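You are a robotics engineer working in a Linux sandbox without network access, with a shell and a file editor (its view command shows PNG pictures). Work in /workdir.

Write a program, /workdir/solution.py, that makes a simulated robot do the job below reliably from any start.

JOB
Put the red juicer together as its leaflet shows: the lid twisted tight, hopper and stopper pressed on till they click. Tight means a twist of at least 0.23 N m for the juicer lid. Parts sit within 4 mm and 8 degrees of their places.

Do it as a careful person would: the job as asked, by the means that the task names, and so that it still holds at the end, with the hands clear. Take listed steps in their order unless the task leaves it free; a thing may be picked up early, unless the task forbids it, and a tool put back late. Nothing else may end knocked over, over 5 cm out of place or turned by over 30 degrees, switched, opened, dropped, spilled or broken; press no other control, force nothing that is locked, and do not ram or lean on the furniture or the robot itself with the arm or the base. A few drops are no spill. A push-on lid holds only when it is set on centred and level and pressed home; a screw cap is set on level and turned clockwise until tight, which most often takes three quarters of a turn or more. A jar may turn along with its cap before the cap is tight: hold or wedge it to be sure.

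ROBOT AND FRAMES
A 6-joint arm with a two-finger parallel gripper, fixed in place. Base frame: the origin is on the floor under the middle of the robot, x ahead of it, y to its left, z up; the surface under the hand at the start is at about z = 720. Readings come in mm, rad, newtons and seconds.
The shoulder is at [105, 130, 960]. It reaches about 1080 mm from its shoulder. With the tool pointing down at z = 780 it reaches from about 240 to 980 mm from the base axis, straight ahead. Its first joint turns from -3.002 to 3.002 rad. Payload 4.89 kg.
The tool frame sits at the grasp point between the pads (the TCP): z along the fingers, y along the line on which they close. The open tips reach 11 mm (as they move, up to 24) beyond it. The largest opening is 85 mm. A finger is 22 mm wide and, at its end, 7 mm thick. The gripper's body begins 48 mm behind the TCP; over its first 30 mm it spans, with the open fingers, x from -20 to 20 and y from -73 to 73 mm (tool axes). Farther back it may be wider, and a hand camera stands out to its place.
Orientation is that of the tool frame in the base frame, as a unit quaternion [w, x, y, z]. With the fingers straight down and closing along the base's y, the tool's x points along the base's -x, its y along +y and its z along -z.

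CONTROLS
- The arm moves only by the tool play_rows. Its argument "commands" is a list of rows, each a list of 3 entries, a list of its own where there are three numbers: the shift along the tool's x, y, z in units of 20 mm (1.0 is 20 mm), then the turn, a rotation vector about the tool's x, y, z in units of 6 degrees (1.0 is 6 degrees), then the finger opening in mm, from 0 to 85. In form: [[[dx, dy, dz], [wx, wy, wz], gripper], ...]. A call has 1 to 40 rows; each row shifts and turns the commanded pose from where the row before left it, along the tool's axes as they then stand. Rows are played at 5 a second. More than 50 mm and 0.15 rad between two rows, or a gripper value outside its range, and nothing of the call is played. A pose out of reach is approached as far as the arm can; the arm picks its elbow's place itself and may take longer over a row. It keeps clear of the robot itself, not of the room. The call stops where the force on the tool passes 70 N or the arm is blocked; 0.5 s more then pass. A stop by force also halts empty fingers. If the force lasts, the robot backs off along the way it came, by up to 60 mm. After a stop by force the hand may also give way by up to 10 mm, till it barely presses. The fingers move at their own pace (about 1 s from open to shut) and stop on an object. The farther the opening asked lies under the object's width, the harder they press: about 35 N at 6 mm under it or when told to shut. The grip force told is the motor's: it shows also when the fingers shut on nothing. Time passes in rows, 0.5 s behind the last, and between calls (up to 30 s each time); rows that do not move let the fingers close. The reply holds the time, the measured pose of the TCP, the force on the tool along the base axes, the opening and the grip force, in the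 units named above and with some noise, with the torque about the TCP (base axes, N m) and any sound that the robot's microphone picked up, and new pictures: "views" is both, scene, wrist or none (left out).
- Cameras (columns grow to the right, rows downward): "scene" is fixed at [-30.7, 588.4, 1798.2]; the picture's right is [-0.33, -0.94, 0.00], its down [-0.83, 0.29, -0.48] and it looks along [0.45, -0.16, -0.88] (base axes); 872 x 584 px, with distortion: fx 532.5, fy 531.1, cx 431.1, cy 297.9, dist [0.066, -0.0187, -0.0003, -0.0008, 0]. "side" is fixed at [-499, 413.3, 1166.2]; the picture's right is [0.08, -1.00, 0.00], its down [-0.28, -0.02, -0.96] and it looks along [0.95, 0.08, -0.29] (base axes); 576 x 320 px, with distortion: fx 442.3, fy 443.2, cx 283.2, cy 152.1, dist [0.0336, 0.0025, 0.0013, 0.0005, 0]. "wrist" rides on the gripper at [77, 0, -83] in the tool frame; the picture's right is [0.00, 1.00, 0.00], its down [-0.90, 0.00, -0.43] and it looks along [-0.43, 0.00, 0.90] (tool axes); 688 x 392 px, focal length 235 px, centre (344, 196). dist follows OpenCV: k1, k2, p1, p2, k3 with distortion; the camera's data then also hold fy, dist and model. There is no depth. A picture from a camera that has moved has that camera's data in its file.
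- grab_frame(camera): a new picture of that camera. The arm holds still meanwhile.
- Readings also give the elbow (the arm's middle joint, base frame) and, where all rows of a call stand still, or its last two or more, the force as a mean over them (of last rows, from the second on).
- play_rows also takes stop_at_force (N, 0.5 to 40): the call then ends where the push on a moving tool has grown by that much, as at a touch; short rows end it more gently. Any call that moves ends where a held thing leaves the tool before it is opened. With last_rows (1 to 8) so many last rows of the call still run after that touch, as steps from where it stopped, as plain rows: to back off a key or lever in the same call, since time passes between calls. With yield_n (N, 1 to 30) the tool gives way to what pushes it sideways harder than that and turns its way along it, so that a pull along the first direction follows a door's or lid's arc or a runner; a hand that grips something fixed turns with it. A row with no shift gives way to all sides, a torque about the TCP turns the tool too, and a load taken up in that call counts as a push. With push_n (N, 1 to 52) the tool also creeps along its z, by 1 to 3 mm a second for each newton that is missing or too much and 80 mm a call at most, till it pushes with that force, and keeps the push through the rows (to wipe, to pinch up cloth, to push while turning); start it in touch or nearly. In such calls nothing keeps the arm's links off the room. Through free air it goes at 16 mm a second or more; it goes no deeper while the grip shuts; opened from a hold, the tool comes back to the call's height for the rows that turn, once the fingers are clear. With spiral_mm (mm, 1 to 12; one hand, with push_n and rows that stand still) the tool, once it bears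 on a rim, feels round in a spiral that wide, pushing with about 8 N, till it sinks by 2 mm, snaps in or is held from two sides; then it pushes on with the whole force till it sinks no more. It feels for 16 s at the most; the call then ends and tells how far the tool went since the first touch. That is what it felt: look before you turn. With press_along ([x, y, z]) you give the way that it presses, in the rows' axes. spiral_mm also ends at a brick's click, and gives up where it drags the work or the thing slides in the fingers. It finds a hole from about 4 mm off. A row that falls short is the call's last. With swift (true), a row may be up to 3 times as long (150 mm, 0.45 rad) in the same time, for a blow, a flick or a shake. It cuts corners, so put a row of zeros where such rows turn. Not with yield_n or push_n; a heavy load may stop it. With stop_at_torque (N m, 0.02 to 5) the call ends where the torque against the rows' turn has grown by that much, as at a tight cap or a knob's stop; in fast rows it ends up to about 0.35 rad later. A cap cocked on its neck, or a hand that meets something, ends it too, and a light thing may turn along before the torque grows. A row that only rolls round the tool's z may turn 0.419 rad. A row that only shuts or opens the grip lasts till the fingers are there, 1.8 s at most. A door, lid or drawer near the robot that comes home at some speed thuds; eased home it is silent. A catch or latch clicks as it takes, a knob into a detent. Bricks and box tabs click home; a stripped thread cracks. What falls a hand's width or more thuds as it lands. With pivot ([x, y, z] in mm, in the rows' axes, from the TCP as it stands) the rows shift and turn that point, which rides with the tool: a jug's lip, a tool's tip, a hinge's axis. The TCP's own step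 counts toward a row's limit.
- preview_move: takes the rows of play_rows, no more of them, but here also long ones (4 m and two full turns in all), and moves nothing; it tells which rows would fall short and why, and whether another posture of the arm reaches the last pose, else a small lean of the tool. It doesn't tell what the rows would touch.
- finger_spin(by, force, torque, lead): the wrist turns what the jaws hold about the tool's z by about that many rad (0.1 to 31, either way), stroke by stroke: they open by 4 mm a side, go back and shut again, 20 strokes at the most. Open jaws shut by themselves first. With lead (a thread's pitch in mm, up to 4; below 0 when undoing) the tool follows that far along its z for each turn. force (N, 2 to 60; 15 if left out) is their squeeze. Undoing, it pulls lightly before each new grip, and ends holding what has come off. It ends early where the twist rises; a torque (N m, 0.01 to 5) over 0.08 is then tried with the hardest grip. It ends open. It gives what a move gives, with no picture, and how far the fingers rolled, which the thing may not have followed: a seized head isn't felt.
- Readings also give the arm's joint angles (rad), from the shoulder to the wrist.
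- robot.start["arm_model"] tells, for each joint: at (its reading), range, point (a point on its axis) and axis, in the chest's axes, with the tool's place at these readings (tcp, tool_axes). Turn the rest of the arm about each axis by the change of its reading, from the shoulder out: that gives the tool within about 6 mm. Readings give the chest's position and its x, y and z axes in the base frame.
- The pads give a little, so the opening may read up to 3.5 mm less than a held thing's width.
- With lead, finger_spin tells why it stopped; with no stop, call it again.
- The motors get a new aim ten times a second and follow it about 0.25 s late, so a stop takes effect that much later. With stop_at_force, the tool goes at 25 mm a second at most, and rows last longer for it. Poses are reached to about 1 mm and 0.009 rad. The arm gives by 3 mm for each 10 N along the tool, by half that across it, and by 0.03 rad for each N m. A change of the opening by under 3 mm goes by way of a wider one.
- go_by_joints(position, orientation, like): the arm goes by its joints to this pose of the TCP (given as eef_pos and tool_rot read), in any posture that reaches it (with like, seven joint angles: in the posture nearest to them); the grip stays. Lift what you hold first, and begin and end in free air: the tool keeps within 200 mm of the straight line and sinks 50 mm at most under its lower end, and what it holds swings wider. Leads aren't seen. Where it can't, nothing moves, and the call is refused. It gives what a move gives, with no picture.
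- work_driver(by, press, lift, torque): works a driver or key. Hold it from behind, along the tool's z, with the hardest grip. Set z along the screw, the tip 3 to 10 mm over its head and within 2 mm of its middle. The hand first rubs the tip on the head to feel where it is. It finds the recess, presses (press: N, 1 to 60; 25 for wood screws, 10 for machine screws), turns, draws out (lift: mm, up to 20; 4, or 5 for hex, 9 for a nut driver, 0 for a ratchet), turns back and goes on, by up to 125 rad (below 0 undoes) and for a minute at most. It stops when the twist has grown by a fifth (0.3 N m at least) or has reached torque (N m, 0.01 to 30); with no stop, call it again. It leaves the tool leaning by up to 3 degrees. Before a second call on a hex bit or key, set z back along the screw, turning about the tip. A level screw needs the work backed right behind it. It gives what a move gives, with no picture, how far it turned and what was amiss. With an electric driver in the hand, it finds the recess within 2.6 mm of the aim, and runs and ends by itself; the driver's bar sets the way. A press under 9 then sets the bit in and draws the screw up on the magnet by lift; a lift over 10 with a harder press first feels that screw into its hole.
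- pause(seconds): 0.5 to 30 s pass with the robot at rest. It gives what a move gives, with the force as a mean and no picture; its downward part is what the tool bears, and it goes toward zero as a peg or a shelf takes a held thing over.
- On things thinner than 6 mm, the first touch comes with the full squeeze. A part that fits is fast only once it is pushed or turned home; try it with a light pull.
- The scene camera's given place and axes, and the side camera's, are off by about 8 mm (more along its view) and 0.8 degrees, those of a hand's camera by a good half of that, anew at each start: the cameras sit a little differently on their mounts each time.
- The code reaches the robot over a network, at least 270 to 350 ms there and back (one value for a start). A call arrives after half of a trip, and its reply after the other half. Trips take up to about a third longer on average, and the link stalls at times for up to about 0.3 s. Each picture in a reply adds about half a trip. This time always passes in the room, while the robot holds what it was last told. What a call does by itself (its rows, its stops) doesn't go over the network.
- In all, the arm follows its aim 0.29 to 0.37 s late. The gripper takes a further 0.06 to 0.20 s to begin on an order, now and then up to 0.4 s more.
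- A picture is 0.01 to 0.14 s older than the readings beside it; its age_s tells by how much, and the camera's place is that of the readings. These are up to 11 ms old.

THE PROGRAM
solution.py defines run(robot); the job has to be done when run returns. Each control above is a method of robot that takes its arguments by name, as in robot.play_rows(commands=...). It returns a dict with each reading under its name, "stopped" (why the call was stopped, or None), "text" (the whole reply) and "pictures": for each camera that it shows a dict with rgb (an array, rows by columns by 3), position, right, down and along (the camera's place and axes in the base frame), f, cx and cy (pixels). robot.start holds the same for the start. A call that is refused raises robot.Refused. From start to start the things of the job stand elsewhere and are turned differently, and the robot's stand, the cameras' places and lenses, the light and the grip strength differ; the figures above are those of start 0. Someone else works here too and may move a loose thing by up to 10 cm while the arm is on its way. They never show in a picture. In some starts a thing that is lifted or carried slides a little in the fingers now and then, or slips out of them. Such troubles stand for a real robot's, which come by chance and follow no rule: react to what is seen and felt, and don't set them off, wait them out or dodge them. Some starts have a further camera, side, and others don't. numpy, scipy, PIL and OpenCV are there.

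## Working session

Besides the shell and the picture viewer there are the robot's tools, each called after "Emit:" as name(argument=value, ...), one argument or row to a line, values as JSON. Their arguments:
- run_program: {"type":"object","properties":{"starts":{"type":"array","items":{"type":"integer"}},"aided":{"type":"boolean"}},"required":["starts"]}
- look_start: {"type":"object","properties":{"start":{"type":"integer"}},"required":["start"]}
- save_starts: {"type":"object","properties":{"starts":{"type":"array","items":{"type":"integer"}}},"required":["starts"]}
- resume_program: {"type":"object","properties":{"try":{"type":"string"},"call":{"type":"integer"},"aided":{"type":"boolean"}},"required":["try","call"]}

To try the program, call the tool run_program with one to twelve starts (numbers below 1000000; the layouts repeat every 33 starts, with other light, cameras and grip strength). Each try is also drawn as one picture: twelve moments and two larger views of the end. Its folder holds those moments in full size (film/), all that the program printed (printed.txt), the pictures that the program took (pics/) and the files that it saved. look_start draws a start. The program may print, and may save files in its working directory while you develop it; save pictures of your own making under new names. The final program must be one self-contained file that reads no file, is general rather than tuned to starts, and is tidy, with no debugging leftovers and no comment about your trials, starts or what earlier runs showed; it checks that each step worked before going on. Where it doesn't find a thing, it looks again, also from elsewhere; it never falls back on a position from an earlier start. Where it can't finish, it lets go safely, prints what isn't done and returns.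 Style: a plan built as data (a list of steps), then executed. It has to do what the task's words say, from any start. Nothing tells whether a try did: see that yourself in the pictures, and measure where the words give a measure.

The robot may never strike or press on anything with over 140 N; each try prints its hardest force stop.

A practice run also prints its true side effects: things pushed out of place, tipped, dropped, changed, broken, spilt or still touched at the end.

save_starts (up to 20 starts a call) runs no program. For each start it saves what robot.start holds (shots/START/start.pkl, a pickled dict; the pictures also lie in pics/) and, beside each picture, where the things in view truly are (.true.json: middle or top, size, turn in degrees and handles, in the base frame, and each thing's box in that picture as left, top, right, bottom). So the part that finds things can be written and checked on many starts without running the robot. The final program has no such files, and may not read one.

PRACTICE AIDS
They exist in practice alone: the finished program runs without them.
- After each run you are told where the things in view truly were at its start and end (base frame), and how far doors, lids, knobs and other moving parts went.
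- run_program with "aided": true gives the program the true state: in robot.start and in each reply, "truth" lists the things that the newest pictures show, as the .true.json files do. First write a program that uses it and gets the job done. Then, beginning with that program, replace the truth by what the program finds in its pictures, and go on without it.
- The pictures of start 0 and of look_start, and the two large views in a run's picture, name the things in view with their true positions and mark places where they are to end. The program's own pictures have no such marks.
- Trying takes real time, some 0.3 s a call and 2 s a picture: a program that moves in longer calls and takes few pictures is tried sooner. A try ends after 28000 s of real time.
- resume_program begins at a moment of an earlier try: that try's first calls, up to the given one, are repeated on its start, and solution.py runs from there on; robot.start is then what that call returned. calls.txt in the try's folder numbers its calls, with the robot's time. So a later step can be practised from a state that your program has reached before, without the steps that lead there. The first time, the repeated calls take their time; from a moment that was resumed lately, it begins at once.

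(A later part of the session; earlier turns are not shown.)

```bash
cd /workdir; cat src/a_shapes.py src/b_sight.py
```

```text
"""Put the slow juicer together in the order of its leaflet.

Each part is known by its shape. The program finds it by fitting the edges of that shape to
pictures of the hand camera, chooses a grip that suits both where the part lies and where it
goes, measures it again in the fingers, sets it down by touch and looks whether it sits.

Lengths are in mm. A pose is a 4 x 4 matrix in the base frame. A part's own frame has its
origin in the middle of its foot and z upward.
"""
from dataclasses import dataclass, replace

import cv2
import numpy as np
from scipy.ndimage import maximum_filter
from scipy.spatial.transform import Rotation

UP = np.array([0.0, 0.0, 1.0])
BOARD = 8.0  # thickness of the board on which the juicer stands


class Trouble(Exception):
    """A step did not go as it should."""


# ---------------------------------------------------------------- poses

def pose(position=(0, 0, 0), axes=None):
    result = np.eye(4)
    result[:3, 3] = position
    if axes is not None:
        result[:3, :3] = axes
    return result


def shift(x=0.0, y=0.0, z=0.0):
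    return pose((x, y, z))


def turn(axis, degrees):
    return pose(axes=Rotation.from_euler(axis, degrees, degrees=True).as_matrix())


def about(frame, degrees):
    """A pose turned about the vertical through its origin."""
    return pose(frame[:3, 3], turn("z", degrees)[:3, :3] @ frame[:3, :3])


def spin(vector):
    return cv2.Rodrigues(np.asarray(vector, float))[0]


def inverse(frame):
    return pose(-frame[:3, 3] @ frame[:3, :3], frame[:3, :3].T)


def carry(frame, points):
    return np.asarray(points, float) @ frame[:3, :3].T + frame[:3, 3]


def length(vectors):
    return np.sqrt(np.sum(np.square(vectors), axis=-1))


def unit(vectors):
    return vectors / (length(vectors)[..., None] + 1e-12)


def angle(a, b):
    return np.degrees(np.arccos(np.clip(np.sum(unit(a) * unit(b), axis=-1), -1, 1)))


def heading(vector):
    return np.degrees(np.arctan2(vector[1], vector[0]))


def swing(start, end):
    """The shortest rotation that takes one direction to another."""
    return spin(unit(np.cross(start, end)) * np.radians(angle(start, end)))


# ---------------------------------------------------------------- shapes

class Solid:
    """A profile of (r, z) corners, swept round an axis or round a rectangle of half sizes `core`."""

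    CELL = 0.5

    def __init__(self, profile, core=(0, 0), at=(0, 0), square=False, clear=False):
        self.core, self.at = np.array(core, float), np.array(at, float)
        self.square, self.clear = square, clear
        corners = np.array(profile, float)
        self.top_corner = corners.max(0)
        self.profile = corners.copy()
        corners[corners[:, 0] == 0, 0] = -min(core) - 20
        self.low = corners.min(0) - 6
        r, z = np.meshgrid(*(np.arange(a, b + 6, self.CELL) for a, b in zip(self.low, corners.max(0))),
                           indexing="ij")
        outline = corners.astype(np.float32)
        self.table = -np.array([cv2.pointPolygonTest(outline, point, True)
                                for point in zip(r.ravel(), z.ravel())], np.float32).reshape(r.shape)

    def distance(self, points):
        x = np.abs(points[..., 0] - self.at[0]) - self.core[0]
        y = np.abs(points[..., 1] - self.at[1]) - self.core[1]
        r = np.maximum(x, y)
        if not self.square:
            r = np.hypot(np.maximum(x, 0), np.maximum(y, 0)) + np.minimum(r, 0)
        i, j = (r - self.low[0]) / self.CELL, (points[..., 2] - self.low[1]) / self.CELL
        row, column = np.clip(i, 0, self.table.shape[0] - 1), np.clip(j, 0, self.table.shape[1] - 1)
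        return (self.table[(row + 0.5).astype(int), (column + 0.5).astype(int)]
                + np.hypot(i - row, j - column) * self.CELL)

    def skin(self, step=9.0):
        closed = np.vstack([self.profile, self.profile[:1]])
        rings = [ring(r, z, self.core, self.at, self.square, step)[:, :3]
                 for a, b in zip(closed, closed[1:]) if a[0] or b[0]
                 for r, z in np.linspace(a, b, int(length(b - a) / step) + 1, endpoint=False)]
        return np.vstack(rings)


def line(start, end, step=3.0):
    """Edge samples as rows of position and direction."""
    start, end = np.array(start, float), np.array(end, float)
    count = max(2, int(length(end - start) / step))
    along = (np.arange(count)[:, None] + 0.5) / count
    return np.hstack([start + along * (end - start), np.tile(unit(end - start), (count, 1))])


def ring(r, z, core=(0, 0), at=(0, 0), square=False, step=3.0):
    """Edge samples of a level circle, or of a rectangle with round or square corners."""
    a, b = core
    pieces = []
    if not square:
        count = 4 * int(np.clip(np.pi * r / 2 / step, 2 if a else 6, 18))
        t = (np.arange(count) + 0.5) * 2 * np.pi / count
        c, s = np.cos(t), np.sin(t)
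        pieces.append(np.c_[r * c + a * np.sign(c), r * s + b * np.sign(s), 0 * t + z, -s, c, 0 * t])
    if a:
        x, y = (a + r, b + r) if square else (a, b)
        for side in (-1, 1):
            pieces.append(line((-x, side * (b + r), z), (x, side * (b + r), z), step))
            pieces.append(line((side * (a + r), -y, z), (side * (a + r), y, z), step))
    return np.vstack(pieces) + [at[0], at[1], 0, 0, 0, 0]


def rings(corners, **sweep):
    return np.vstack([ring(r, z, **sweep) for r, z in corners])


def post(r, low, high, inner=0.0):
    return [(inner, low), (r, low), (r, high), (inner, high)]


@dataclass
class Shape:
    solids: list
    edges: np.ndarray     # sharp edges
    flanks: tuple = ()    # round walls, whose outline depends on the view: (r, z, r, z[, x, y])
    paint: tuple = ()     # a colour and points that have it
    repeats: int = 0      # after which turn, in degrees, it looks the same again; 0 if it is round
    twin: str = ""        # an axis round which half a turn leaves it looking much the same

    def __post_init__(self):
        self.skin = np.vstack([solid.skin() for solid in self.solids])
        self.height = self.skin[:, 2].max()
        self.radius = length(self.skin[:, :2]).max()
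        self.middle = np.array([0, 0, self.height / 2])
        self.reach = length(self.skin - self.middle).max()

    def rests(self):
        """The poses in which it lies still on level ground: upright, on its sides and upside down."""
        tipped, weight = [], self.skin.mean(axis=0)
        for yaw in {0: [0], 180: [0, 90], 360: [90]}[self.repeats]:
            side = carry(turn("z", yaw), [*self.skin, weight])[:, ::2].astype(np.float32)
            hull = cv2.convexHull(side[:-1])[:, 0]
            for a, b in zip(hull, np.roll(hull, -1, axis=0)):
                lean, size = heading(b - a), length(b - a)
                if 15 < lean < 165 and size > 8 and -3 < (side[-1] - a) @ unit(b - a) < size + 3:
                    tipped.append(turn("y", lean) @ turn("z", yaw))
        return [shift(z=-carry(rest, self.skin)[:, 2].min()) @ rest for rest in [np.eye(4), *tipped, turn("y", 180)]]

    def distance(self, points):
        return np.min([solid.distance(points) for solid in self.solids], axis=0)

    def hides(self, points, eye, own=False):
        """Which points the shape hides from an eye, both in its frame. Clear walls hide only its own."""
        hidden = np.zeros(len(points), bool)
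        opaque = [solid for solid in self.solids if own or not solid.clear]
        way = unit(eye - points)
        nearest = np.sum((self.middle - points) * way, axis=1)
        near = length(points + np.maximum(nearest, 0)[:, None] * way - self.middle) < self.reach
        if opaque and near.any():
            steps = np.maximum(nearest[near] - self.reach, 0)[:, None] + np.arange(1.5, 2 * self.reach, 1.7)
            rays = points[near, None] + steps[..., None] * way[near, None]
            for solid in opaque:
                hidden[near] |= solid.distance(rays).min(axis=1) < -0.55
        return hidden

    def outline(self, eye):
        """All edges, with the outlines that the round walls have for this eye."""
        pieces = [self.edges]
        for r0, z0, r1, z1, *at in self.flanks:
            at = np.array([*(at or (0, 0)), 0.0])
            x, y, z = eye - at
            cosine = (r0 + (r1 - r0) * (z - z0) / (z1 - z0)) / (np.hypot(x, y) + 1e-6)
            if abs(cosine) < 0.9:
                for side in (-1, 1):
                    t = np.arctan2(y, x) + side * np.arccos(cosine)
                    out = np.array([np.cos(t), np.sin(t), 0])
                    if np.all(out * at >= 0):
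                        pieces.append(line(at + r0 * out + z0 * UP, at + r1 * out + z1 * UP, 2.5))
        return np.vstack(pieces)


POCKET = 115.0       # from the juicer's axis to the middle of a pocket in its tray
SPOUT_HOLE = 96.5    # from the bowl's axis to the hole for the stopper
LABELS = np.vstack([line((side * 100, y, 9), (side * 140, y, 9)) for side in (-1, 1) for y in (-53, -50, -47)])


def beaker(clear):
    sweep = dict(core=(32, 19))
    wall = Solid([(0, 0), (10, 0), (10, 88), (7.5, 88), (7.5, 3), (0, 3)], clear=clear, **sweep)
    corners = [(10, 3, 10, 85, x, y) for x in (-32, 32) for y in (-19, 19)]
    return Shape([wall], rings([(9.6, 87.6), (7.4, 87.8), (9.3, 0.5)], **sweep), corners,
                 ("clear" if clear else "dark", rings([(7.4, 50), (7.4, 70), (10.1, 45)], step=9, **sweep)), 180, "x")


def juicer_base():
    tray, pocket = dict(core=(128, 26), square=True), dict(core=(33, 20), square=True)
    solids = [Solid([(0, 8), (64, 8), (64, 135), (0, 135)]), Solid(post(64, 135, 146.5, 60.4)),
              Solid(post(5, 135, 175)), Solid(post(40, 0, 8), **tray)]
    collar = rings([(63.7, 146.3), (61.8, 146.5), (60.4, 135)])
    edges = [collar[np.abs(collar[:, 1]) > 21], rings([(64, 123), (64, 8)]),
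             rings([(39.7, 7.7), (40, 0)], step=5, **tray)]
    for x in (-POCKET, POCKET):
        solids.append(Solid(post(14, 8, 13, 10.5), at=(x, 0), **pocket))
        edges.append(rings([(11.9, 13)], at=(x, 0), step=5, **pocket))
    return Shape(solids, np.vstack(edges), [(64, 10, 64, 144), (4.7, 138, 4.7, 172)],
                 ("red", rings([(64.1, 40), (64.1, 90)], step=12)), 360)


def juicer_bowl():
    juice, pulp = dict(core=(22.3, 5), at=(85, 0), square=True), dict(core=(21, 11), at=(-81.5, 0), square=True)
    solids = [Solid([(7, 0), (59, 0), (59, 68), (56, 68), (56, 4), (7, 4)], clear=True),
              Solid(post(10, 0, 16, 7)), Solid(post(5, 0, 18), **juice), Solid(post(5, 0, 27), **pulp)]
    spouts = np.vstack([rings([(5, 18), (5, 0)], **juice), rings([(5, 27), (5, 0)], **pulp)])
    spouts = spouts[np.abs(spouts[:, 0]) > 61]
    edges = [rings([(58.8, 68), (56, 68), (59, 0), (10, 16)]), spouts, ring(5.5, 18, at=(SPOUT_HOLE, 0))]
    return Shape(solids, np.vstack(edges), [(59, 3, 59, 65)], ("dark", line((-105, 0, 27), (-70, 0, 27))), 360, "z")


def round_shape(profile, edges, flanks, colour, painted, twin=""):
    return Shape([Solid(profile)], rings(edges), flanks, (colour, rings(painted, step=9)), twin=twin)


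def froth_sieve():
    sweep = dict(core=(27, 14), square=True)
    frame = Solid([(7.5, 0), (11, 0), (11, 14), (15, 14), (15, 22), (10, 22), (7.5, 19)], **sweep)
    return Shape([frame], rings([(15, 21.7), (7.6, 19), (7.6, 2.5), (15, 14)], **sweep), (),
                 ("orange", ring(12, 22, step=8, **sweep)), 180)


SHAPES = {
    "base": juicer_base(),
    "pulp cup": beaker(clear=False),
    "juice jug": beaker(clear=True),
    "froth sieve": froth_sieve(),
    "bowl": juicer_bowl(),
    "hub seal": round_shape(post(18.7, 0, 10, 11.5), [(18.7, 9.6), (11.5, 9.6), (18.7, 0.4), (11.5, 0.4)], (),
                            "orange", [(15, 10), (15, 0), (18.8, 5)], twin="x"),
    "wiper frame": Shape([Solid(post(53.5, 43, 53, 48.3)), Solid(post(53.5, 0, 9, 48.3))],
                         rings([(53.5, 53), (48.3, 52), (48.3, 43), (53.5, 43), (48.3, 9), (53.5, 9),
                                (48.3, 0), (52.5, 0)]), (), ("grey", rings([(51, 53)], step=9)), twin="x"),
    "strainer": round_shape([(32, 0), (34.5, 0), (42, 56), (53.7, 56), (53.7, 75), (44.2, 75), (41.3, 72), (41, 56)],
                            [(53.6, 75), (44.2, 75), (41.3, 72), (53.7, 56), (34.5, 0), (32, 1)],
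                            [(53.7, 57, 53.7, 74), (34.8, 2, 42, 54)], "dark", [(41.1, 64), (53.8, 65)]),
    "auger": round_shape([(0, 0), (28.5, 0), (28.5, 46.5), (13, 50), (13, 66.5), (11.5, 68), (0, 68)],
                         [(28.7, 46.7), (12, 67.5), (13, 50), (28.7, 1.5)], [(13, 51, 13, 66)],
                         "amber", [(6, 68), (21, 48.5)]),
    "lid": round_shape([(61, 0), (64, 0), (64, 35), (23, 35), (23, 85), (19, 85), (19, 32), (61, 32)],
                       [(63.7, 34.4), (22.8, 85), (19.1, 85), (19, 34), (64, 0), (64, 5)],
                       [(23, 37, 23, 83), (64, 6, 64, 33)], "clear", [(42, 35)]),
    "hopper": round_shape([(23.5, 0), (27, 0), (27, 19), (51, 44), (47, 44), (22, 19), (19.2, 19), (19.2, 14),
                           (23.5, 14)], [(50.8, 44), (46.9, 44), (19.2, 18.7), (27, 0)],
                          [(27, 1, 27, 18), (28, 20, 50, 43)], "dark", [(35, 32), (27.1, 9)]),
    "pusher": round_shape([(0, 0), (18, 0), (18, 52), (22.5, 52), (22.5, 55), (13, 56), (13, 86), (11.3, 88), (0, 88)],
                          [(22.7, 53.6), (11.4, 87.8), (17.8, 0.7), (18, 52)], [(18, 3, 18, 50), (13, 58, 13, 85)],
                          "white", [(6, 88), (18.1, 25), (13.1, 72)]),
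    "packing ring": round_shape(post(16, 0, 11, 6), [(15.8, 11), (6, 11), (16, 0)], (), "white", [(11, 11)]),
    "stopper": round_shape([(0, 0), (5.3, 0), (5.3, 9), (9.3, 9), (9.3, 22), (8.4, 23), (0, 23)],
                           [(8.9, 22.7), (9.1, 9.2), (5, 0.3)], [(9.3, 10, 9.3, 22), (5.3, 1, 5.3, 8)],
                           "red", [(4, 23), (9.4, 16)]),
}


# ---------------------------------------------------------------- the hand

def tip_reach(opening):
    """How far the finger tips reach beyond the TCP at this opening."""
    return np.sqrt(57.0 ** 2 - (opening / 2 - 5) ** 2) - 32.5


def hand_pieces(opening):
    """The pads, the fingers' links and the hand, each as its 2 x 2 x 2 corners in the tool frame."""
    y, tip = opening / 2, tip_reach(opening)
    elbow = 62 + 0.15 * y
    links = [(11, (y, tip - 38), (y + 7, tip - 38), (y, tip), (y + 7, tip)),
             (8, (y + 7, tip - 42), (y + 14, tip - 42), (y + 7, tip - 12), (y + 11, tip - 12)),
             (13, (y + 4, tip - 52), (y + 30, tip - 56), (y + 2, tip - 38), (y + 28, tip - 44)),
             (19.5, (6, -78), (20, -82), (y + 1, tip - 41), (y + 13, tip - 42)),
             (13, (elbow - 14, -88), (elbow + 1, -88), (y + 18, tip - 50), (y + 32, tip - 50)),
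             (9, (30, -95), (elbow, -95), (30, -70), (elbow, -72))]
    fingers = [[(x, side * b, c) for x in (-half, half) for b, c in corners]
               for half, *corners in links for side in (-1, 1)]
    boxes = [((-20, 20), (-19, 19), (-80, -50)), ((-32, 32), (-38, 38), (-92, -70)), ((-38, 38), (-38, 38), (-190, -92)),
             ((-57, -35), (-16, 16), (-122, -68)), ((38, 103), (-16, 16), (-122, -72))]
    body = [[(a, b, c) for a in xs for c in zs for b in ys] for xs, ys, zs in boxes]
    return np.array(fingers + body, float).reshape(-1, 2, 2, 2, 3)


def hand_skin(opening):
    """Points on the hand and on its camera, in the tool frame."""
    points = []
    for corners in hand_pieces(opening):
        front = corners[..., 2].max()
        step = 6 if front > 10 else 11 if front > -60 else 17
        shares = [np.linspace(0, 1, int(length(np.diff(corners, axis=axis)).max() / step) + 2) for axis in range(3)]
        grid = np.einsum("ai,bj,ck,ijkn->abcn", *(np.c_[1 - share, share] for share in shares), corners)
        outside = np.ones(grid.shape[:3], bool)
        outside[1:-1, 1:-1, 1:-1] = False
        points.append(grid[outside])
    return np.vstack(points)


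# ---------------------------------------------------------------- pictures

LENS = np.array([77.0, 0.0, -83.0])                                          # in the tool frame
LENS_AXES = np.array([[0, -0.9028, -0.4301], [1, 0, 0], [0, -0.4301, 0.9028]])  # right, down, along


def edge_tensor(rgb, grain=0.0):
    """Products xx, xy, yy of the colour gradients, in units of a faint edge that stands out from the grain."""
    image = rgb.astype(np.float32)
    image = 13 * np.sqrt(image + 6) - 7 * np.sqrt(259 - image)
    gx, gy = cv2.Scharr(image, -1, 1, 0, scale=1 / 32), cv2.Scharr(image, -1, 0, 1, scale=1 / 32)
    mean = np.full((1, 3), 1 / 3 / (1.5 + 1.5 * grain) ** 2, np.float32)
    return cv2.merge([cv2.transform(product, mean) for product in (gx * gx, gx * gy, gy * gy)])


def sample(image, pixels):
    pixels = pixels.astype(np.float32)
    return cv2.remap(image, pixels[..., 0], pixels[..., 1], cv2.INTER_LINEAR, borderMode=cv2.BORDER_REPLICATE)


class View:
    """A picture of the hand camera. `mount` is the camera's pose on the tool, shared by all views."""

    def __init__(self, picture, position, opening, mount):
        axes = np.array([picture["right"], picture["down"], picture["along"]], float).T
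        self.tool = pose(position, Rotation.from_matrix(axes @ LENS_AXES.T).as_matrix())
        self.rgb, self.opening, self.mount = picture["rgb"], opening, mount
        self.focal = picture["f"]
        self.centre = np.array([picture["cx"], picture["cy"]]) - 0.5
        self.size = np.array(self.rgb.shape[1::-1])
        self.grain = 1.5 * np.sqrt(np.percentile(edge_tensor(self.rgb)[::3, ::3, ::2].sum(axis=-1), 35))
        self.tensor = edge_tensor(self.rgb, self.grain)
        self.free = self.mask()

    @property
    def camera(self):
        return self.tool @ self.mount

    def pixels(self, local):
        return local[..., :2] / np.maximum(local[..., 2:], 1) * self.focal + self.centre

    def project(self, points):
        return self.pixels(carry(inverse(self.camera), points))

    def mask(self):
        """The pixels that show neither the hand nor the picture's border."""
        mask = np.pad(np.ones(self.size[::-1] - 8, np.uint8), 4)
        for corners in hand_pieces(self.opening)[:-4]:
            pixels = self.pixels(carry(inverse(self.mount), corners.reshape(-1, 3)))
            hull = cv2.convexHull(np.clip(pixels + 0.5, -5000, 5000).astype(np.int32))
            cv2.fillConvexPoly(mask, hull, 0)
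            cv2.polylines(mask, [hull], True, 0, 6)
        return mask

    def shows(self, points):
        """Which points lie in the picture and not behind the hand."""
        columns, rows = np.clip(self.project(points) + 0.5, 0, self.size - 1).astype(int).T
        return self.free[rows, columns] > 0

    def visible(self, shape, frame, samples, others):
        """Those of a shape's samples that the picture can show."""
        eye = self.camera[:3, 3]
        samples = samples[self.shows(carry(frame, samples[:, :3]))]
        for other, place in [(shape, frame), *others]:
            back = inverse(place)
            samples = samples[~other.hides(carry(back @ frame, samples[:, :3]), carry(back, eye), other is shape)]
        return samples

    def edges(self, shape, frame, others):
        return self.visible(shape, frame, shape.outline(carry(inverse(frame), self.camera[:3, 3])), others)

    def match(self, edges, frame, spread):
        """Look across each edge sample for the picture's edges, within about `spread` pixels.

        Gives the samples in the camera's frame, the change of their pixel offset per mm that they
        move, the offsets to the edges found and how clear those are (0 to 1).
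        """
        into = inverse(self.camera) @ frame
        local = carry(into, edges[:, :3])
        pixels = self.pixels(local)
        along = unit(self.pixels(local + 0.2 * edges[:, 3:] @ into[:3, :3].T) - pixels)
        nx, ny = -along[:, 1:], along[:, :1]
        stride = max(0.7, spread / 5)
        count = int(2.5 * spread / stride) + 2
        steps = np.arange(-count, count + 1) * stride
        xx, xy, yy = np.moveaxis(sample(self.tensor, pixels[:, None] + steps[:, None] * np.c_[nx, ny][:, None]), -1, 0)
        across = np.maximum(xx * nx * nx + 2 * xy * nx * ny + yy * ny * ny, 0)
        size = np.sqrt(across)
        before, peak, after = size[:, :-2], size[:, 1:-1], size[:, 2:]
        offsets = steps[1:-1] + stride * np.clip((after - before) / (2 * (2 * peak - before - after) + 1e-6), -1, 1)
        aligned = (across / (xx + yy + 1e-3))[:, 1:-1] ** 4
        weights = ((peak > before) & (peak >= after)) * aligned * peak ** 2 / (peak ** 2 + 1.5)
        weights = weights * np.exp(-0.5 * (offsets / spread) ** 2)
        pull = weights ** 2 * np.sqrt(np.minimum(peak, 8))
        offset = np.sum(pull * offsets, axis=1) / (pull.sum(axis=1) + 1e-9)
        depth = np.maximum(local[:, 2:], 1)
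        slope = np.c_[nx, ny, -(nx * local[:, :1] + ny * local[:, 1:2]) / depth] * self.focal / depth
        return local, slope, offset, weights.max(axis=1)


# ---------------------------------------------------------------- fitting a shape to pictures

LOOSE = (30, 30, 30, 30, 30, 30)


def fit(shape, frame, views, others=(), start=8.0, slack=LOOSE, slack_axes=None, calibrate=False):
    """Move a shape till its edges lie on those of the pictures; gives its pose and the match (0 to 1).

    `start` is how many pixels it may be off. `slack` tells how far it is likely to shift along (mm)
    and turn about (degrees) the base's axes, or `slack_axes`. With `calibrate`, the camera's mount
    is corrected as well.
    """
    frame = frame.copy()
    axes = np.eye(3) if slack_axes is None else slack_axes
    prior = 1 / np.square(np.r_[slack[:3], np.radians(slack[3:]), [8] * 3, [0.012] * 3])
    free = 12 if calibrate else 6
    moved = np.zeros(12)
    spreads = np.r_[np.geomspace(max(start, 1.0), 0.9, 3 + int(3 * np.log2(max(start, 1.0)))), 0.8, 0.8]
    for index, spread in enumerate(spreads):
        if index % 4 == 0:
            edges = [view.edges(shape, frame, others) for view in views]
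        pivot = carry(frame, shape.middle)
        matrix, vector = np.diag(prior), -prior * moved
        for view, seen in zip(views, edges):
            if len(seen) < 5:
                continue
            local, slope, offset, weight = view.match(seen, frame, spread)
            world = slope @ view.camera[:3, :3].T
            lever = carry(frame, seen[:, :3]) - pivot
            rows = np.hstack([world @ axes, np.cross(lever, world) @ axes, -slope, -np.cross(local, slope)])
            weight = weight / (4 + spread ** 2)
            matrix += rows.T @ (rows * weight[:, None])
            vector += rows.T @ (offset * weight)
        step = np.zeros(12)
        step[:free] = np.linalg.solve(matrix[:free, :free], vector[:free])
        moved += step
        frame = shift(*(pivot + axes @ step[:3])) @ pose(axes=spin(axes @ step[3:6])) @ shift(*-pivot) @ frame
        if calibrate:
            views[0].mount[:] = views[0].mount @ pose(step[6:9], spin(step[9:]))
    return frame, agreement(shape, frame, views, others)


def agreement(shape, frame, views, others=()):
    """The share of a shape's edges that the pictures show where they should be; one direction alone counts little."""
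    found, expected = 0.0, min(15.0, 0.1 * len(shape.edges))
    for view in views:
        seen = view.edges(shape, frame, others)
        if len(seen) >= 5:
            _, slope, _, weight = view.match(seen, frame, 0.9)
            normals = unit(slope[:, :2])
            shown, whole = (np.linalg.det(normals.T @ (normals * share[:, None]) + 0.2 * np.eye(2))
                            for share in (weight, np.ones(len(seen))))
            found += len(seen) * np.sqrt(shown / whole)
            expected += len(seen)
    return found / expected
```

```bash
cd /workdir; cat src/c_find.py src/d_arm.py src/e_room.py
```

```text
# ---------------------------------------------------------------- finding things

COLOURS = {  # ranges of hue (degrees), saturation and brightness
    "red": ((-14, 16), (0.45, 2), (0.1, 2)),
    "orange": ((17, 58), (0.6, 2), (0.3, 2)),
    "amber": ((24, 52), (0.57, 2), (0.25, 2)),
    "dark": ((-999, 999), (-1, 0.7), (-1, 0.36)),
    "grey": ((-999, 999), (-1, 0.4), (-1, 0.52)),
    "clear": ((-999, 999), (-1, 0.45), (0.27, 2)),
    "white": ((-999, 999), (-1, 0.33), (0.3, 2)),
    "print": ((-999, 999), (-1, 0.33), (0.6, 2)),
}


def has_colour(rgb, colour):
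    """How well each pixel fits a colour, from 0 to 1."""
    hsv = cv2.cvtColor(rgb.astype(np.float32) / 255, cv2.COLOR_RGB2HSV)
    hsv[..., 0] = (hsv[..., 0] + 180) % 360 - 180
    hsv[..., 1] *= 1 + 10 * np.maximum(hsv[..., 2] - 0.92, 0)  # bright light bleaches
    low, high = np.array(COLOURS[colour], np.float32).T
    return np.clip(0.5 + np.minimum(hsv - low, high - hsv) / np.float32([8, 0.14, 0.12]), 0, 1).min(axis=-1)


def colour_share(shape, frame, paint, views, others=()):
    """The share of a shape's painted points that show their colour."""
    colour, points = paint
    seen = [sample(view.rgb, view.project(carry(frame, shown[:, :3]))[None])
            for view in views if len(shown := view.visible(shape, frame, points, others))]
    return float(has_colour(np.hstack(seen), colour).mean()) if seen else 0.5


def likeness(shape, frame, views, others=()):
    """How well the pictures show a shape at a pose, by edges and colour: over 0.4 or so if it is there."""
    return agreement(shape, frame, views, others) * min(1.0, 0.3 + 1.2 * colour_share(shape, frame, shape.paint,
                                                                                      views, others))


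class Sweep:
    """What the pictures show on level planes over a patch of the table."""

    CELL, LAYER = 2.0, 8.0

    def __init__(self, views, middle, half):
        self.views, self.layers = views, {}
        self.corner = middle @ shift(-half[0], -half[1])
        self.size = tuple(int(2 * side / self.CELL) for side in half)

    def layer(self, index):
        """Edges, as a doubled angle, and the pictures themselves on one plane, each with its weight."""
        if index not in self.layers:
            columns, rows = np.meshgrid(*(np.arange(count) * self.CELL for count in self.size))
            cells = carry(self.corner, np.dstack([columns, rows, 0 * rows + index * self.LAYER]))
            edges, total, pictures = 0, 0.3, []
            for view in self.views:
                pixels = view.project(cells)
                weight = sample(view.free, pixels).astype(np.float32)
                if weight.any():
                    picture = sample(cv2.GaussianBlur(view.rgb, (3, 3), 0.6), pixels)
                    xx, xy, yy = cv2.split(edge_tensor(picture, view.grain))
                    scale = weight / (cv2.dilate(xx + yy, np.ones((5, 5))) + 1.5)
                    edges, total = edges + np.array([xx - yy, 2 * xy]) * scale, total + weight
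                    pictures.append((picture, weight))
            edges = [cv2.GaussianBlur(part, (0, 0), 1.2) for part in (edges + np.zeros((2, *rows.shape))) / total]
            self.layers[index] = np.float32(edges), [(picture, weight / total) for picture, weight in pictures]
        return self.layers[index]

    def gather(self, field, points, weights):
        """For each cell, the weighted sum of a field at points round it."""
        reach = int(np.abs(points[:, :2]).max() / self.CELL) + 2
        kernel = np.zeros((2 * reach + 1, 2 * reach + 1), np.float32)
        columns, rows = (np.rint(points[:, :2] / self.CELL).astype(int) + reach).T
        np.add.at(kernel, (rows, columns), weights)
        return cv2.filter2D(field, -1, kernel, borderType=cv2.BORDER_CONSTANT)

    def template(self, shape, rest, samples):
        """Samples of a resting shape, with the share of views from above that show each."""
        back = inverse(rest)
        eyes = [(170 * np.cos(t), 170 * np.sin(t), 380) for t in np.arange(6) * np.pi / 3]
        weights = np.mean([~shape.hides(samples[:, :3], carry(back, eye), True) for eye in eyes], axis=0)
        return carry(rest, samples[:, :3]), samples[:, 3:] @ rest[:3, :3].T, weights

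    def guesses(self, shape, rest, others, count):
        """The poses, clear of other things, at which a shape that rests in this way fits best."""
        rest = shift(*-carry(rest, shape.middle)[:2]) @ rest
        points, along, weights = self.template(shape, rest, shape.outline(carry(inverse(rest), (1, 1, 900))))
        weights = weights * (np.abs(along[:, 2]) < 0.6)
        painted, _, shown = self.template(shape, rest, shape.paint[1])
        levels, paint_levels = (np.rint(p[:, 2] / self.LAYER).astype(int) for p in (points, painted))
        colours = {level: sum(has_colour(picture, shape.paint[0]) * weight for picture, weight in self.layer(level)[1])
                   + np.zeros(self.size[::-1], np.float32) for level in set(paint_levels[shown > 0])}
        upright = abs(rest[2, 2]) > 0.99
        yaws = np.arange(0, (shape.repeats or 1) if upright else 360, 12 if upright else 18)
        maps = []
        for yaw in yaws:
            turned = turn("z", yaw)
            doubled = 2 * (np.arctan2(along[:, 1], along[:, 0]) + np.radians(yaw + 90))
            edges = sum(self.gather(field, carry(turned, points[levels == level]), (weights * part)[levels == level])
                        for level in set(levels[weights > 0])
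                        for field, part in zip(self.layer(level)[0], (np.cos(doubled), np.sin(doubled))))
            colour = sum(self.gather(field, carry(turned, painted[paint_levels == level]), shown[paint_levels == level])
                         for level, field in colours.items())
            maps.append(edges / weights.sum() * (0.15 + (colour + 0.01) / (shown.sum() + 0.02)))
        best, yaw = np.max(maps, axis=0), yaws[np.argmax(maps, axis=0)]
        rows, columns = np.nonzero((best == maximum_filter(best, 15)) & (best > 0))
        found = []
        for index in np.argsort(-best[rows, columns]):
            row, column = rows[index], columns[index]
            guess = self.corner @ shift(column * self.CELL, row * self.CELL) @ turn("z", yaw[row, column]) @ rest
            if not overlaps(shape, guess, others):
                found.append(guess)
            if len(found) == count:
                break
        return found


def overlaps(shape, frame, others):
    """Whether a shape would lie within one of the others, round it or through it."""
    middle, skin = carry(frame, shape.middle), carry(frame, shape.skin)
    return any(length((middle - carry(place, other.middle))[:2]) < 0.6 * max(shape.radius, min(other.radius, 64))
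               or np.mean(other.distance(carry(inverse(place), skin)) < 0) > 0.07 for other, place in others
               if length(middle - carry(place, other.middle)) < shape.reach + other.reach)


def best_views(views, shape, frame, count=4):
    """The views that show most of a shape, from nearest."""
    points = carry(frame, shape.edges[::3, :3])
    worth = [view.shows(points).mean() ** 2 / length(view.camera[:3, 3] - frame[:3, 3]) for view in views]
    return [views[index] for index in np.argsort(worth)[::-1][:count] if worth[index] > 0]


def search(shape, sweep, others=(), count=3, rests=None, start=7.0):
    """The pose that suits a shape best, with its likeness."""
    best, most = None, 0.0
    for rest in rests or shape.rests():
        for guess in sweep.guesses(shape, rest, others, count):
            views = best_views(sweep.views, shape, guess)
            near = [(other, place) for other, place in others if length(place[:2, 3] - guess[:2, 3]) < 300]
            if views:
                pixels = start * views[0].focal / length(views[0].camera[:3, 3] - guess[:3, 3])
                frame = fit(shape, guess, views, near, pixels, slack=(9, 9, 6, 12, 12, 15))[0]
                score = likeness(shape, frame, views, near) * (1.0 if rest[2, 2] > 0.99 else 0.88)
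                if score > most and not overlaps(shape, frame, near):
                    best, most = frame, score
                if most > 0.5:
                    return best, most
    return best, most


# ---------------------------------------------------------------- the arm

class Kinematics:
    """The six-joint arm in the posture of its start, elbow up."""

    def __init__(self, start):
        model = start["arm_model"]
        points = np.array(model["point"]) + start["chest position"]
        side = np.array(model["axis"][1])
        self.foot = points[0]
        self.offset = (points[5] - self.foot) @ side
        flat = points - np.outer(points @ side, side)
        self.upper, self.fore = length(flat[3] - flat[1]), length(flat[4] - flat[3])
        to_tool = np.array(model["tcp"]) - model["point"][5]
        self.wrist, self.hand = abs(to_tool @ model["axis"][5]), abs(to_tool @ model["axis"][6])
        self.roll_limit = np.degrees(model["range"][6][1])

    def joints(self, positions, pointing):
        """The arm's sideways axis, the axis of its fifth joint, and the places of the wrist's joints."""
        centre = positions - self.hand * pointing
        x, y = (centre - self.foot)[..., 0], (centre - self.foot)[..., 1]
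        first = np.arctan2(y, x) - np.arcsin(np.clip(self.offset / np.hypot(x, y), -1, 1))
        side = np.stack([-np.sin(first), np.cos(first), 0 * first], -1)
        fifth = unit(np.cross(side, pointing))
        return side, fifth, centre, centre + self.wrist * fifth

    def roll(self, tools):
        """The last joint's angle in degrees; at 0 the camera is on the robot's side."""
        fifth = self.joints(tools[..., :3, 3], tools[..., :3, 2])[1]
        return np.degrees(np.arctan2(-np.sum(fifth * tools[..., :3, 1], -1), np.sum(fifth * tools[..., :3, 0], -1)))

    def tool(self, position, pointing, roll):
        fifth = self.joints(position, pointing)[1]
        return pose(position, np.c_[fifth, np.cross(pointing, fifth), pointing]) @ turn("z", roll)

    def forearm(self, side, joint):
        """The arm's forward direction, its stretch from shoulder to wrist, and the forearm's slope."""
        ahead = np.cross(side, UP)
        out, up = np.sum((joint - self.foot) * ahead, -1), joint[..., 2] - self.foot[2]
        span = np.hypot(out, up)
        bend = np.arccos(np.clip((span ** 2 + self.fore ** 2 - self.upper ** 2) / (2 * span * self.fore), -1, 1))
        return ahead, out, span, np.arctan2(up, out) - bend

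    def margin(self, tools):
        """How far poses are from the arm's limits, roughly in mm; negative beyond them."""
        pointing = tools[..., :3, 2]
        side, fifth, _, joint = self.joints(tools[..., :3, 3], pointing)
        ahead, out, span, slope = self.forearm(side, joint)
        wrist = np.degrees(np.arctan2(-fifth[..., 2], -np.sum(fifth * ahead, -1)) - slope)
        return np.min([self.upper + self.fore - 9 - span, out - 215,
                       3 * (self.roll_limit - 6 - np.abs(self.roll(tools))),
                       3 * (angle(pointing, side) - 28), 3 * (angle(pointing, -side) - 28),
                       3 * (wrist + 50), 3 * (150 - wrist)], axis=0)

    def balls(self, tools):
        """Centres of balls, about 62 mm in radius, that hold the wrist and the forearm."""
        side, _, centre, joint = self.joints(tools[..., :3, 3], tools[..., :3, 2])
        ahead, _, _, slope = self.forearm(side, joint)
        back = -np.cos(slope)[..., None] * ahead - np.sin(slope)[..., None] * UP
        return np.stack([centre, centre + 40 * tools[..., :3, 2], joint, joint - 65 * side,
                         *(joint - 130 * side + distance * back for distance in (0, 70, 140, 210))], -2)

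    def between(self, start, end, step=40.0, degrees=8.0):
        """Poses from one to another, the last joint turning the way that its range allows."""
        rolls = self.roll(start), self.roll(end)
        turned = angle(start[:3, 2], end[:3, 2]) + abs(rolls[1] - rolls[0])
        count = int(max(length(end[:3, 3] - start[:3, 3]) / step, turned / degrees)) + 1
        tilt = cv2.Rodrigues(swing(start[:3, 2], end[:3, 2]))[0].ravel()
        return [self.tool(start[:3, 3] + t * (end[:3, 3] - start[:3, 3]), spin(t * tilt) @ start[:3, 2],
                          rolls[0] + t * (rolls[1] - rolls[0])) for t in np.arange(1, count + 1) / count]


class Arm:
    """Moves the tool through poses and keeps the newest readings."""

    def __init__(self, robot):
        self.robot, self.kinematics = robot, Kinematics(robot.start)
        self.mount = pose(LENS, LENS_AXES)
        self.opening, self.clicked = 85.0, False
        self.note(robot.start)
        self.aim = self.tool.copy()

    def note(self, reply):
        self.reply = reply
        self.clicked |= "snap" in reply["text"] or "click" in reply["text"]
        w, x, y, z = reply["tool_rot"]
        self.tool = pose(reply["eef_pos"], Rotation.from_quat([x, y, z, w]).as_matrix())
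        self.width, self.stopped = reply["gripper_width"], reply["stopped"]
        picture = reply["pictures"].get("wrist")
        self.view = picture and View(picture, reply["eef_pos"], self.width, self.mount)
        if picture:
            self.tool = self.view.tool

    def order(self, control, **arguments):
        try:
            self.note(getattr(self.robot, control)(**arguments))
        except self.robot.Refused as refusal:
            raise Trouble(f"a move was refused ({refusal})") from refusal

    def rows(self, poses):
        rows, last = [], self.aim
        for target in poses:
            step = inverse(last) @ target
            rotation = Rotation.from_matrix(step[:3, :3]).as_rotvec(degrees=True)
            count = int(max(length(step[:3, 3]) / 48, length(rotation) / 8.4)) + 1
            for index in range(count):
                way = step[:3, 3] @ spin(np.radians(rotation) * index / count)
                rows.append([(way / count / 20).tolist(), (rotation / count / 6).tolist(), float(self.opening)])
            last = target
        return rows

    def follow(self, poses, look=False, **options):
        """Pass through the poses; gives False if the arm was stopped on the way."""
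        rows = self.rows([*poses, poses[-1]] if look else poses)
        for first in range(0, len(rows), 40):
            views = "wrist" if look and first + 40 >= len(rows) else "none"
            self.order("play_rows", commands=rows[first:first + 40], views=views, **options)
            if self.stopped:
                self.aim = self.tool.copy()
                return False
        self.aim = poses[-1].copy()
        if length(self.tool[:3, 3] - self.aim[:3, 3]) > 4 or options.get("push_n"):
            self.aim = self.tool.copy()
        return True

    def look(self):
        self.follow([self.aim], look=True)
        return self.view

    def toward(self, target):
        """The aim that takes the measured pose to the target."""
        return target @ inverse(self.tool) @ self.aim

    def settle(self, target, point, within=0.5):
        """Go to a pose nearby, and correct till a point of the tool frame lies where it should, seen from above."""
        for attempt in range(5):
            error = carry(self.tool, point) - carry(target, point)
            if length(error[:2]) < within * (1 + 0.15 * attempt) and abs(error[2]) < 2:
                break
            aim = self.toward(target)
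            if not self.follow([aim, aim], stop_at_force=6):
                break

    def set_fingers(self, opening, rows=2):
        self.opening = float(np.clip(opening, 0, 85))
        self.follow([self.aim] * rows)

    def push(self, way, force, poses=None, **options):
        """Bear on something along a direction of the base frame, standing still or passing through poses."""
        self.follow(poses or [self.aim] * 8, push_n=force, press_along=(way @ self.aim[:3, :3]).tolist(), **options)

    def twist(self, torque):
        """Screw on what stands between the fingers; gives the angle turned and whether the torque was reached."""
        self.order("finger_spin", by=8, force=30, torque=torque, lead=3)
        self.aim, self.opening = self.tool.copy(), self.width
        return self.reply.get("fingers rolled", 0), "torque" in (self.stopped or "")


# ---------------------------------------------------------------- what stands where

class Room:
    """The table, the things on it, and the leaflet and wall behind the juicer."""

    def __init__(self):
        self.board = 720.0 + BOARD
        self.bench = None   # a pose under the juicer, with x along the board and y toward the wall
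        self.places = {}

    def others(self, name, within=330.0):
        """Shapes and poses of the known things that stand near this one."""
        here = self.places[name][:3, 3]
        return [(SHAPES[other], place) for other, place in self.places.items()
                if other != name and length(place[:2, 3] - here[:2]) < within]

    def clearance(self, points, skip=(), floor=None, enough=40.0):
        """The distance of each point from the nearest obstacle, up to `enough`."""
        gaps = np.minimum(points[..., 2] - (self.board if floor is None else floor), enough)
        if self.bench is not None:
            along, behind, up = np.moveaxis(carry(inverse(self.bench), points), -1, 0)
            leaflet = np.max([0.89 * (170 + 0.5 * up - behind), along + 90, up - 275], axis=0)
            gaps = np.minimum(gaps, np.minimum(leaflet, 330 - behind))
        for name, place in self.places.items():
            shape = SHAPES[name]
            if name not in skip:
                near = length(points - carry(place, shape.middle)) < shape.reach + enough
                if near.any():
                    gaps[near] = np.minimum(gaps[near], shape.distance(carry(inverse(place), points[near])))
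        return gaps


def spread_out(tools, points):
    """Points of the tool frame as they lie at each of several tool poses."""
    return points @ np.swapaxes(tools[:, :3, :3], 1, 2) + tools[:, None, :3, 3]


class Pilot:
    """Takes the hand, and what it carries, about the room without touching anything."""

    def __init__(self, arm, room):
        self.arm, self.room, self.kinematics = arm, room, arm.kinematics
        self.load = np.zeros((0, 3))

    def room_for(self, tools, body, **options):
        """The least gap between the room and the hand or wrist at each tool pose."""
        hand = self.room.clearance(spread_out(tools, body), **options).min(axis=1)
        wrist = self.room.clearance(self.kinematics.balls(tools), enough=110).min(axis=1) - 62
        return np.minimum(hand, wrist)

    def raised(self, tool, height):
        """The pose lifted to a height, and drawn in as far as the arm needs for that."""
        position, roll = tool[:3, 3].copy(), self.kinematics.roll(tool)
        position[2] = max(position[2], height)
        for _ in range(30):
            lifted = self.kinematics.tool(position, tool[:3, 2], roll)
            if self.kinematics.margin(lifted) > 0 or length(position[:2]) < 600:
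                break
            position[:2] -= 10 * unit(position[:2])
        return lifted

    def trace(self, corners):
        """Poses along a way with these corners; a last leg downward is taken slowly."""
        legs = [(a, b) for a, b in zip(corners, corners[1:]) if not np.allclose(a, b, atol=0.01)]
        poses = [tool for a, b in legs for tool in self.kinematics.between(a, b)]
        if len(poses) > 1 and poses[-2][2, 3] > poses[-1][2, 3] + 15:
            poses[-1:] = self.kinematics.between(poses[-2], poses[-1], step=14)
        return poses or corners[-1:]

    def spare(self, corners, body):
        """How much more room than it should have a way leaves; minus infinity if it can't be taken."""
        tools = np.array([corners[0], *self.trace(corners)])
        tools = np.concatenate([tools[[0, -1]], tools[1:-1], (tools[1:] + tools[:-1]) / 2])
        gaps, margins = self.room_for(tools, body), self.kinematics.margin(tools)
        if margins.min() < min(margins[0], 0) - 5 or gaps.min() < min(2, gaps[:2].min() - 2):
            return -np.inf
        wanted = np.min([gaps[end] - 2 + 0.3 * length(tools[:, :2, 3] - tools[end, :2, 3]) for end in (0, 1)], axis=0)
        return np.min(gaps - np.minimum(wanted, 26))

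    def sagged(self, corners, body):
        """A raised way, let down wherever there is room, so that what slips out doesn't fall far."""
        start, first, last, end = corners
        tools = np.array([first, *self.kinematics.between(first, last, step=30)])
        heights, sinking = tools[:, 2, 3].copy(), np.ones(len(tools), bool)
        while sinking.any():
            lower = tools[sinking]
            lower[:, 2, 3] = heights[sinking] - 12
            sinking[sinking] = ((lower[:, 2, 3] > min(start[2, 3], end[2, 3])) & (self.room_for(lower, body) > 26)
                                & (self.kinematics.margin(lower) > 0))
            heights[sinking] -= 12
        heights[[0, -1]] = np.maximum(heights[[0, -1]], (start[2, 3], end[2, 3]))
        apart = length(tools[:, None, :2, 3] - tools[None, :, :2, 3])
        heights = np.max(heights - 1.5 * apart, axis=1)
        tools[:, 2, 3] = np.minimum(np.maximum.accumulate(heights), np.maximum.accumulate(heights[::-1])[::-1])
        return [start, *tools, end]

    def route(self, start, end):
        """The lowest clear way between two poses."""
        body = np.vstack([hand_skin(self.arm.opening)[::2], self.load[::2]])
        best, most = None, -np.inf
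        for height in [0, *np.arange(min(start[2, 3], end[2, 3]) + 30, self.room.board + 520, 35)]:
            corners = [start, self.raised(start, height), self.raised(end, height), end] if height else [start, end]
            if (spare := self.spare(corners, body)) > most:
                best, most = corners, spare
            if most >= 0:
                break
        if best is None:
            raise Trouble("there is no clear way for the hand")
        if len(self.load) and len(best) > 2 and self.spare(low := self.sagged(best, body), body) > min(most, 0) - 8:
            best = low
        return self.trace(best)

    def travel(self, target, look=False):
        if not self.arm.follow(self.route(self.arm.aim, target), look=look):
            raise Trouble(f"the arm was stopped on its way ({self.arm.stopped})")
        return self.arm.view

    def viewpoint(self, point, distance, wanted=None, unlike=(), above=0.0, shows=None):
        """A pose to see a point from, with the hand at least so far `above` the board.

        The camera looks along `wanted` if it can, from elsewhere than in the views `unlike`, and
        past whatever might hide the thing that it `shows`.
        """
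        outward = unit(np.append(point[:2] - self.kinematics.foot[:2], 0))
        tools = np.array([self.kinematics.tool(point, np.sin(lean) * outward - np.cos(lean) * UP, roll)
                          for lean in np.radians([-20, -10, 0, 12, 24, 36, 48]) for roll in range(-150, 151, 15)])
        cameras = tools @ self.arm.mount
        tools = np.tile(tools, (5, 1, 1, 1))
        for farther, group in zip((0, 35, 70, 120, 190), tools):
            group[:, :3, 3] += point - (distance + farther) * cameras[:, :3, 2] - cameras[:, :3, 3]
        tools[..., 2, 3] = np.maximum(tools[..., 2, 3], self.room.board + above)
        tools = tools[self.kinematics.margin(tools) > 6]
        cameras = tools @ self.arm.mount
        sights = cameras[:, :3, 2]
        costs = 0.06 * np.abs(self.kinematics.roll(tools) - self.kinematics.roll(self.arm.aim))
        costs += 0.15 * angle(tools[:, :3, 2], -UP) + 0.2 * length(cameras[:, :3, 3] - point)
        costs += 0.8 * np.maximum(angle(sights, -UP) - 28, 0) if wanted is None else angle(sights, wanted)
        for view in unlike:
            costs += 1.5 * np.maximum(38 - angle(sights, point - view.camera[:3, 3]), 0)
        if shows:
            top = carry(self.room.places[shows], SHAPES[shows].edges[:, :3])
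            top = top[top[:, 2] >= np.percentile(top[:, 2], 60) - 1]
            top = top[::len(top) // 10 + 1, None]
            rays = top + np.arange(5, 150, 5)[:, None] * unit(cameras[:, None, None, :3, 3] - top)
            blocked = self.room.clearance(rays, skip=(shows,), floor=-np.inf, enough=3).min(axis=-1) < 1.5
            costs += 80 * blocked.mean(axis=1)
        body = np.vstack([hand_skin(self.arm.opening)[::2], self.load[::2]])
        for batch in np.array_split(np.argsort(costs), len(costs) // 20 + 1):
            clear = batch[self.room_for(tools[batch], body) > 22]
            if len(clear):
                return tools[clear[0]]
        raise Trouble("a place can't be looked at")

    def look_at(self, point, distance, wanted=None, **options):
        return self.travel(self.viewpoint(np.array(point, float), distance, wanted, **options), look=True)
```

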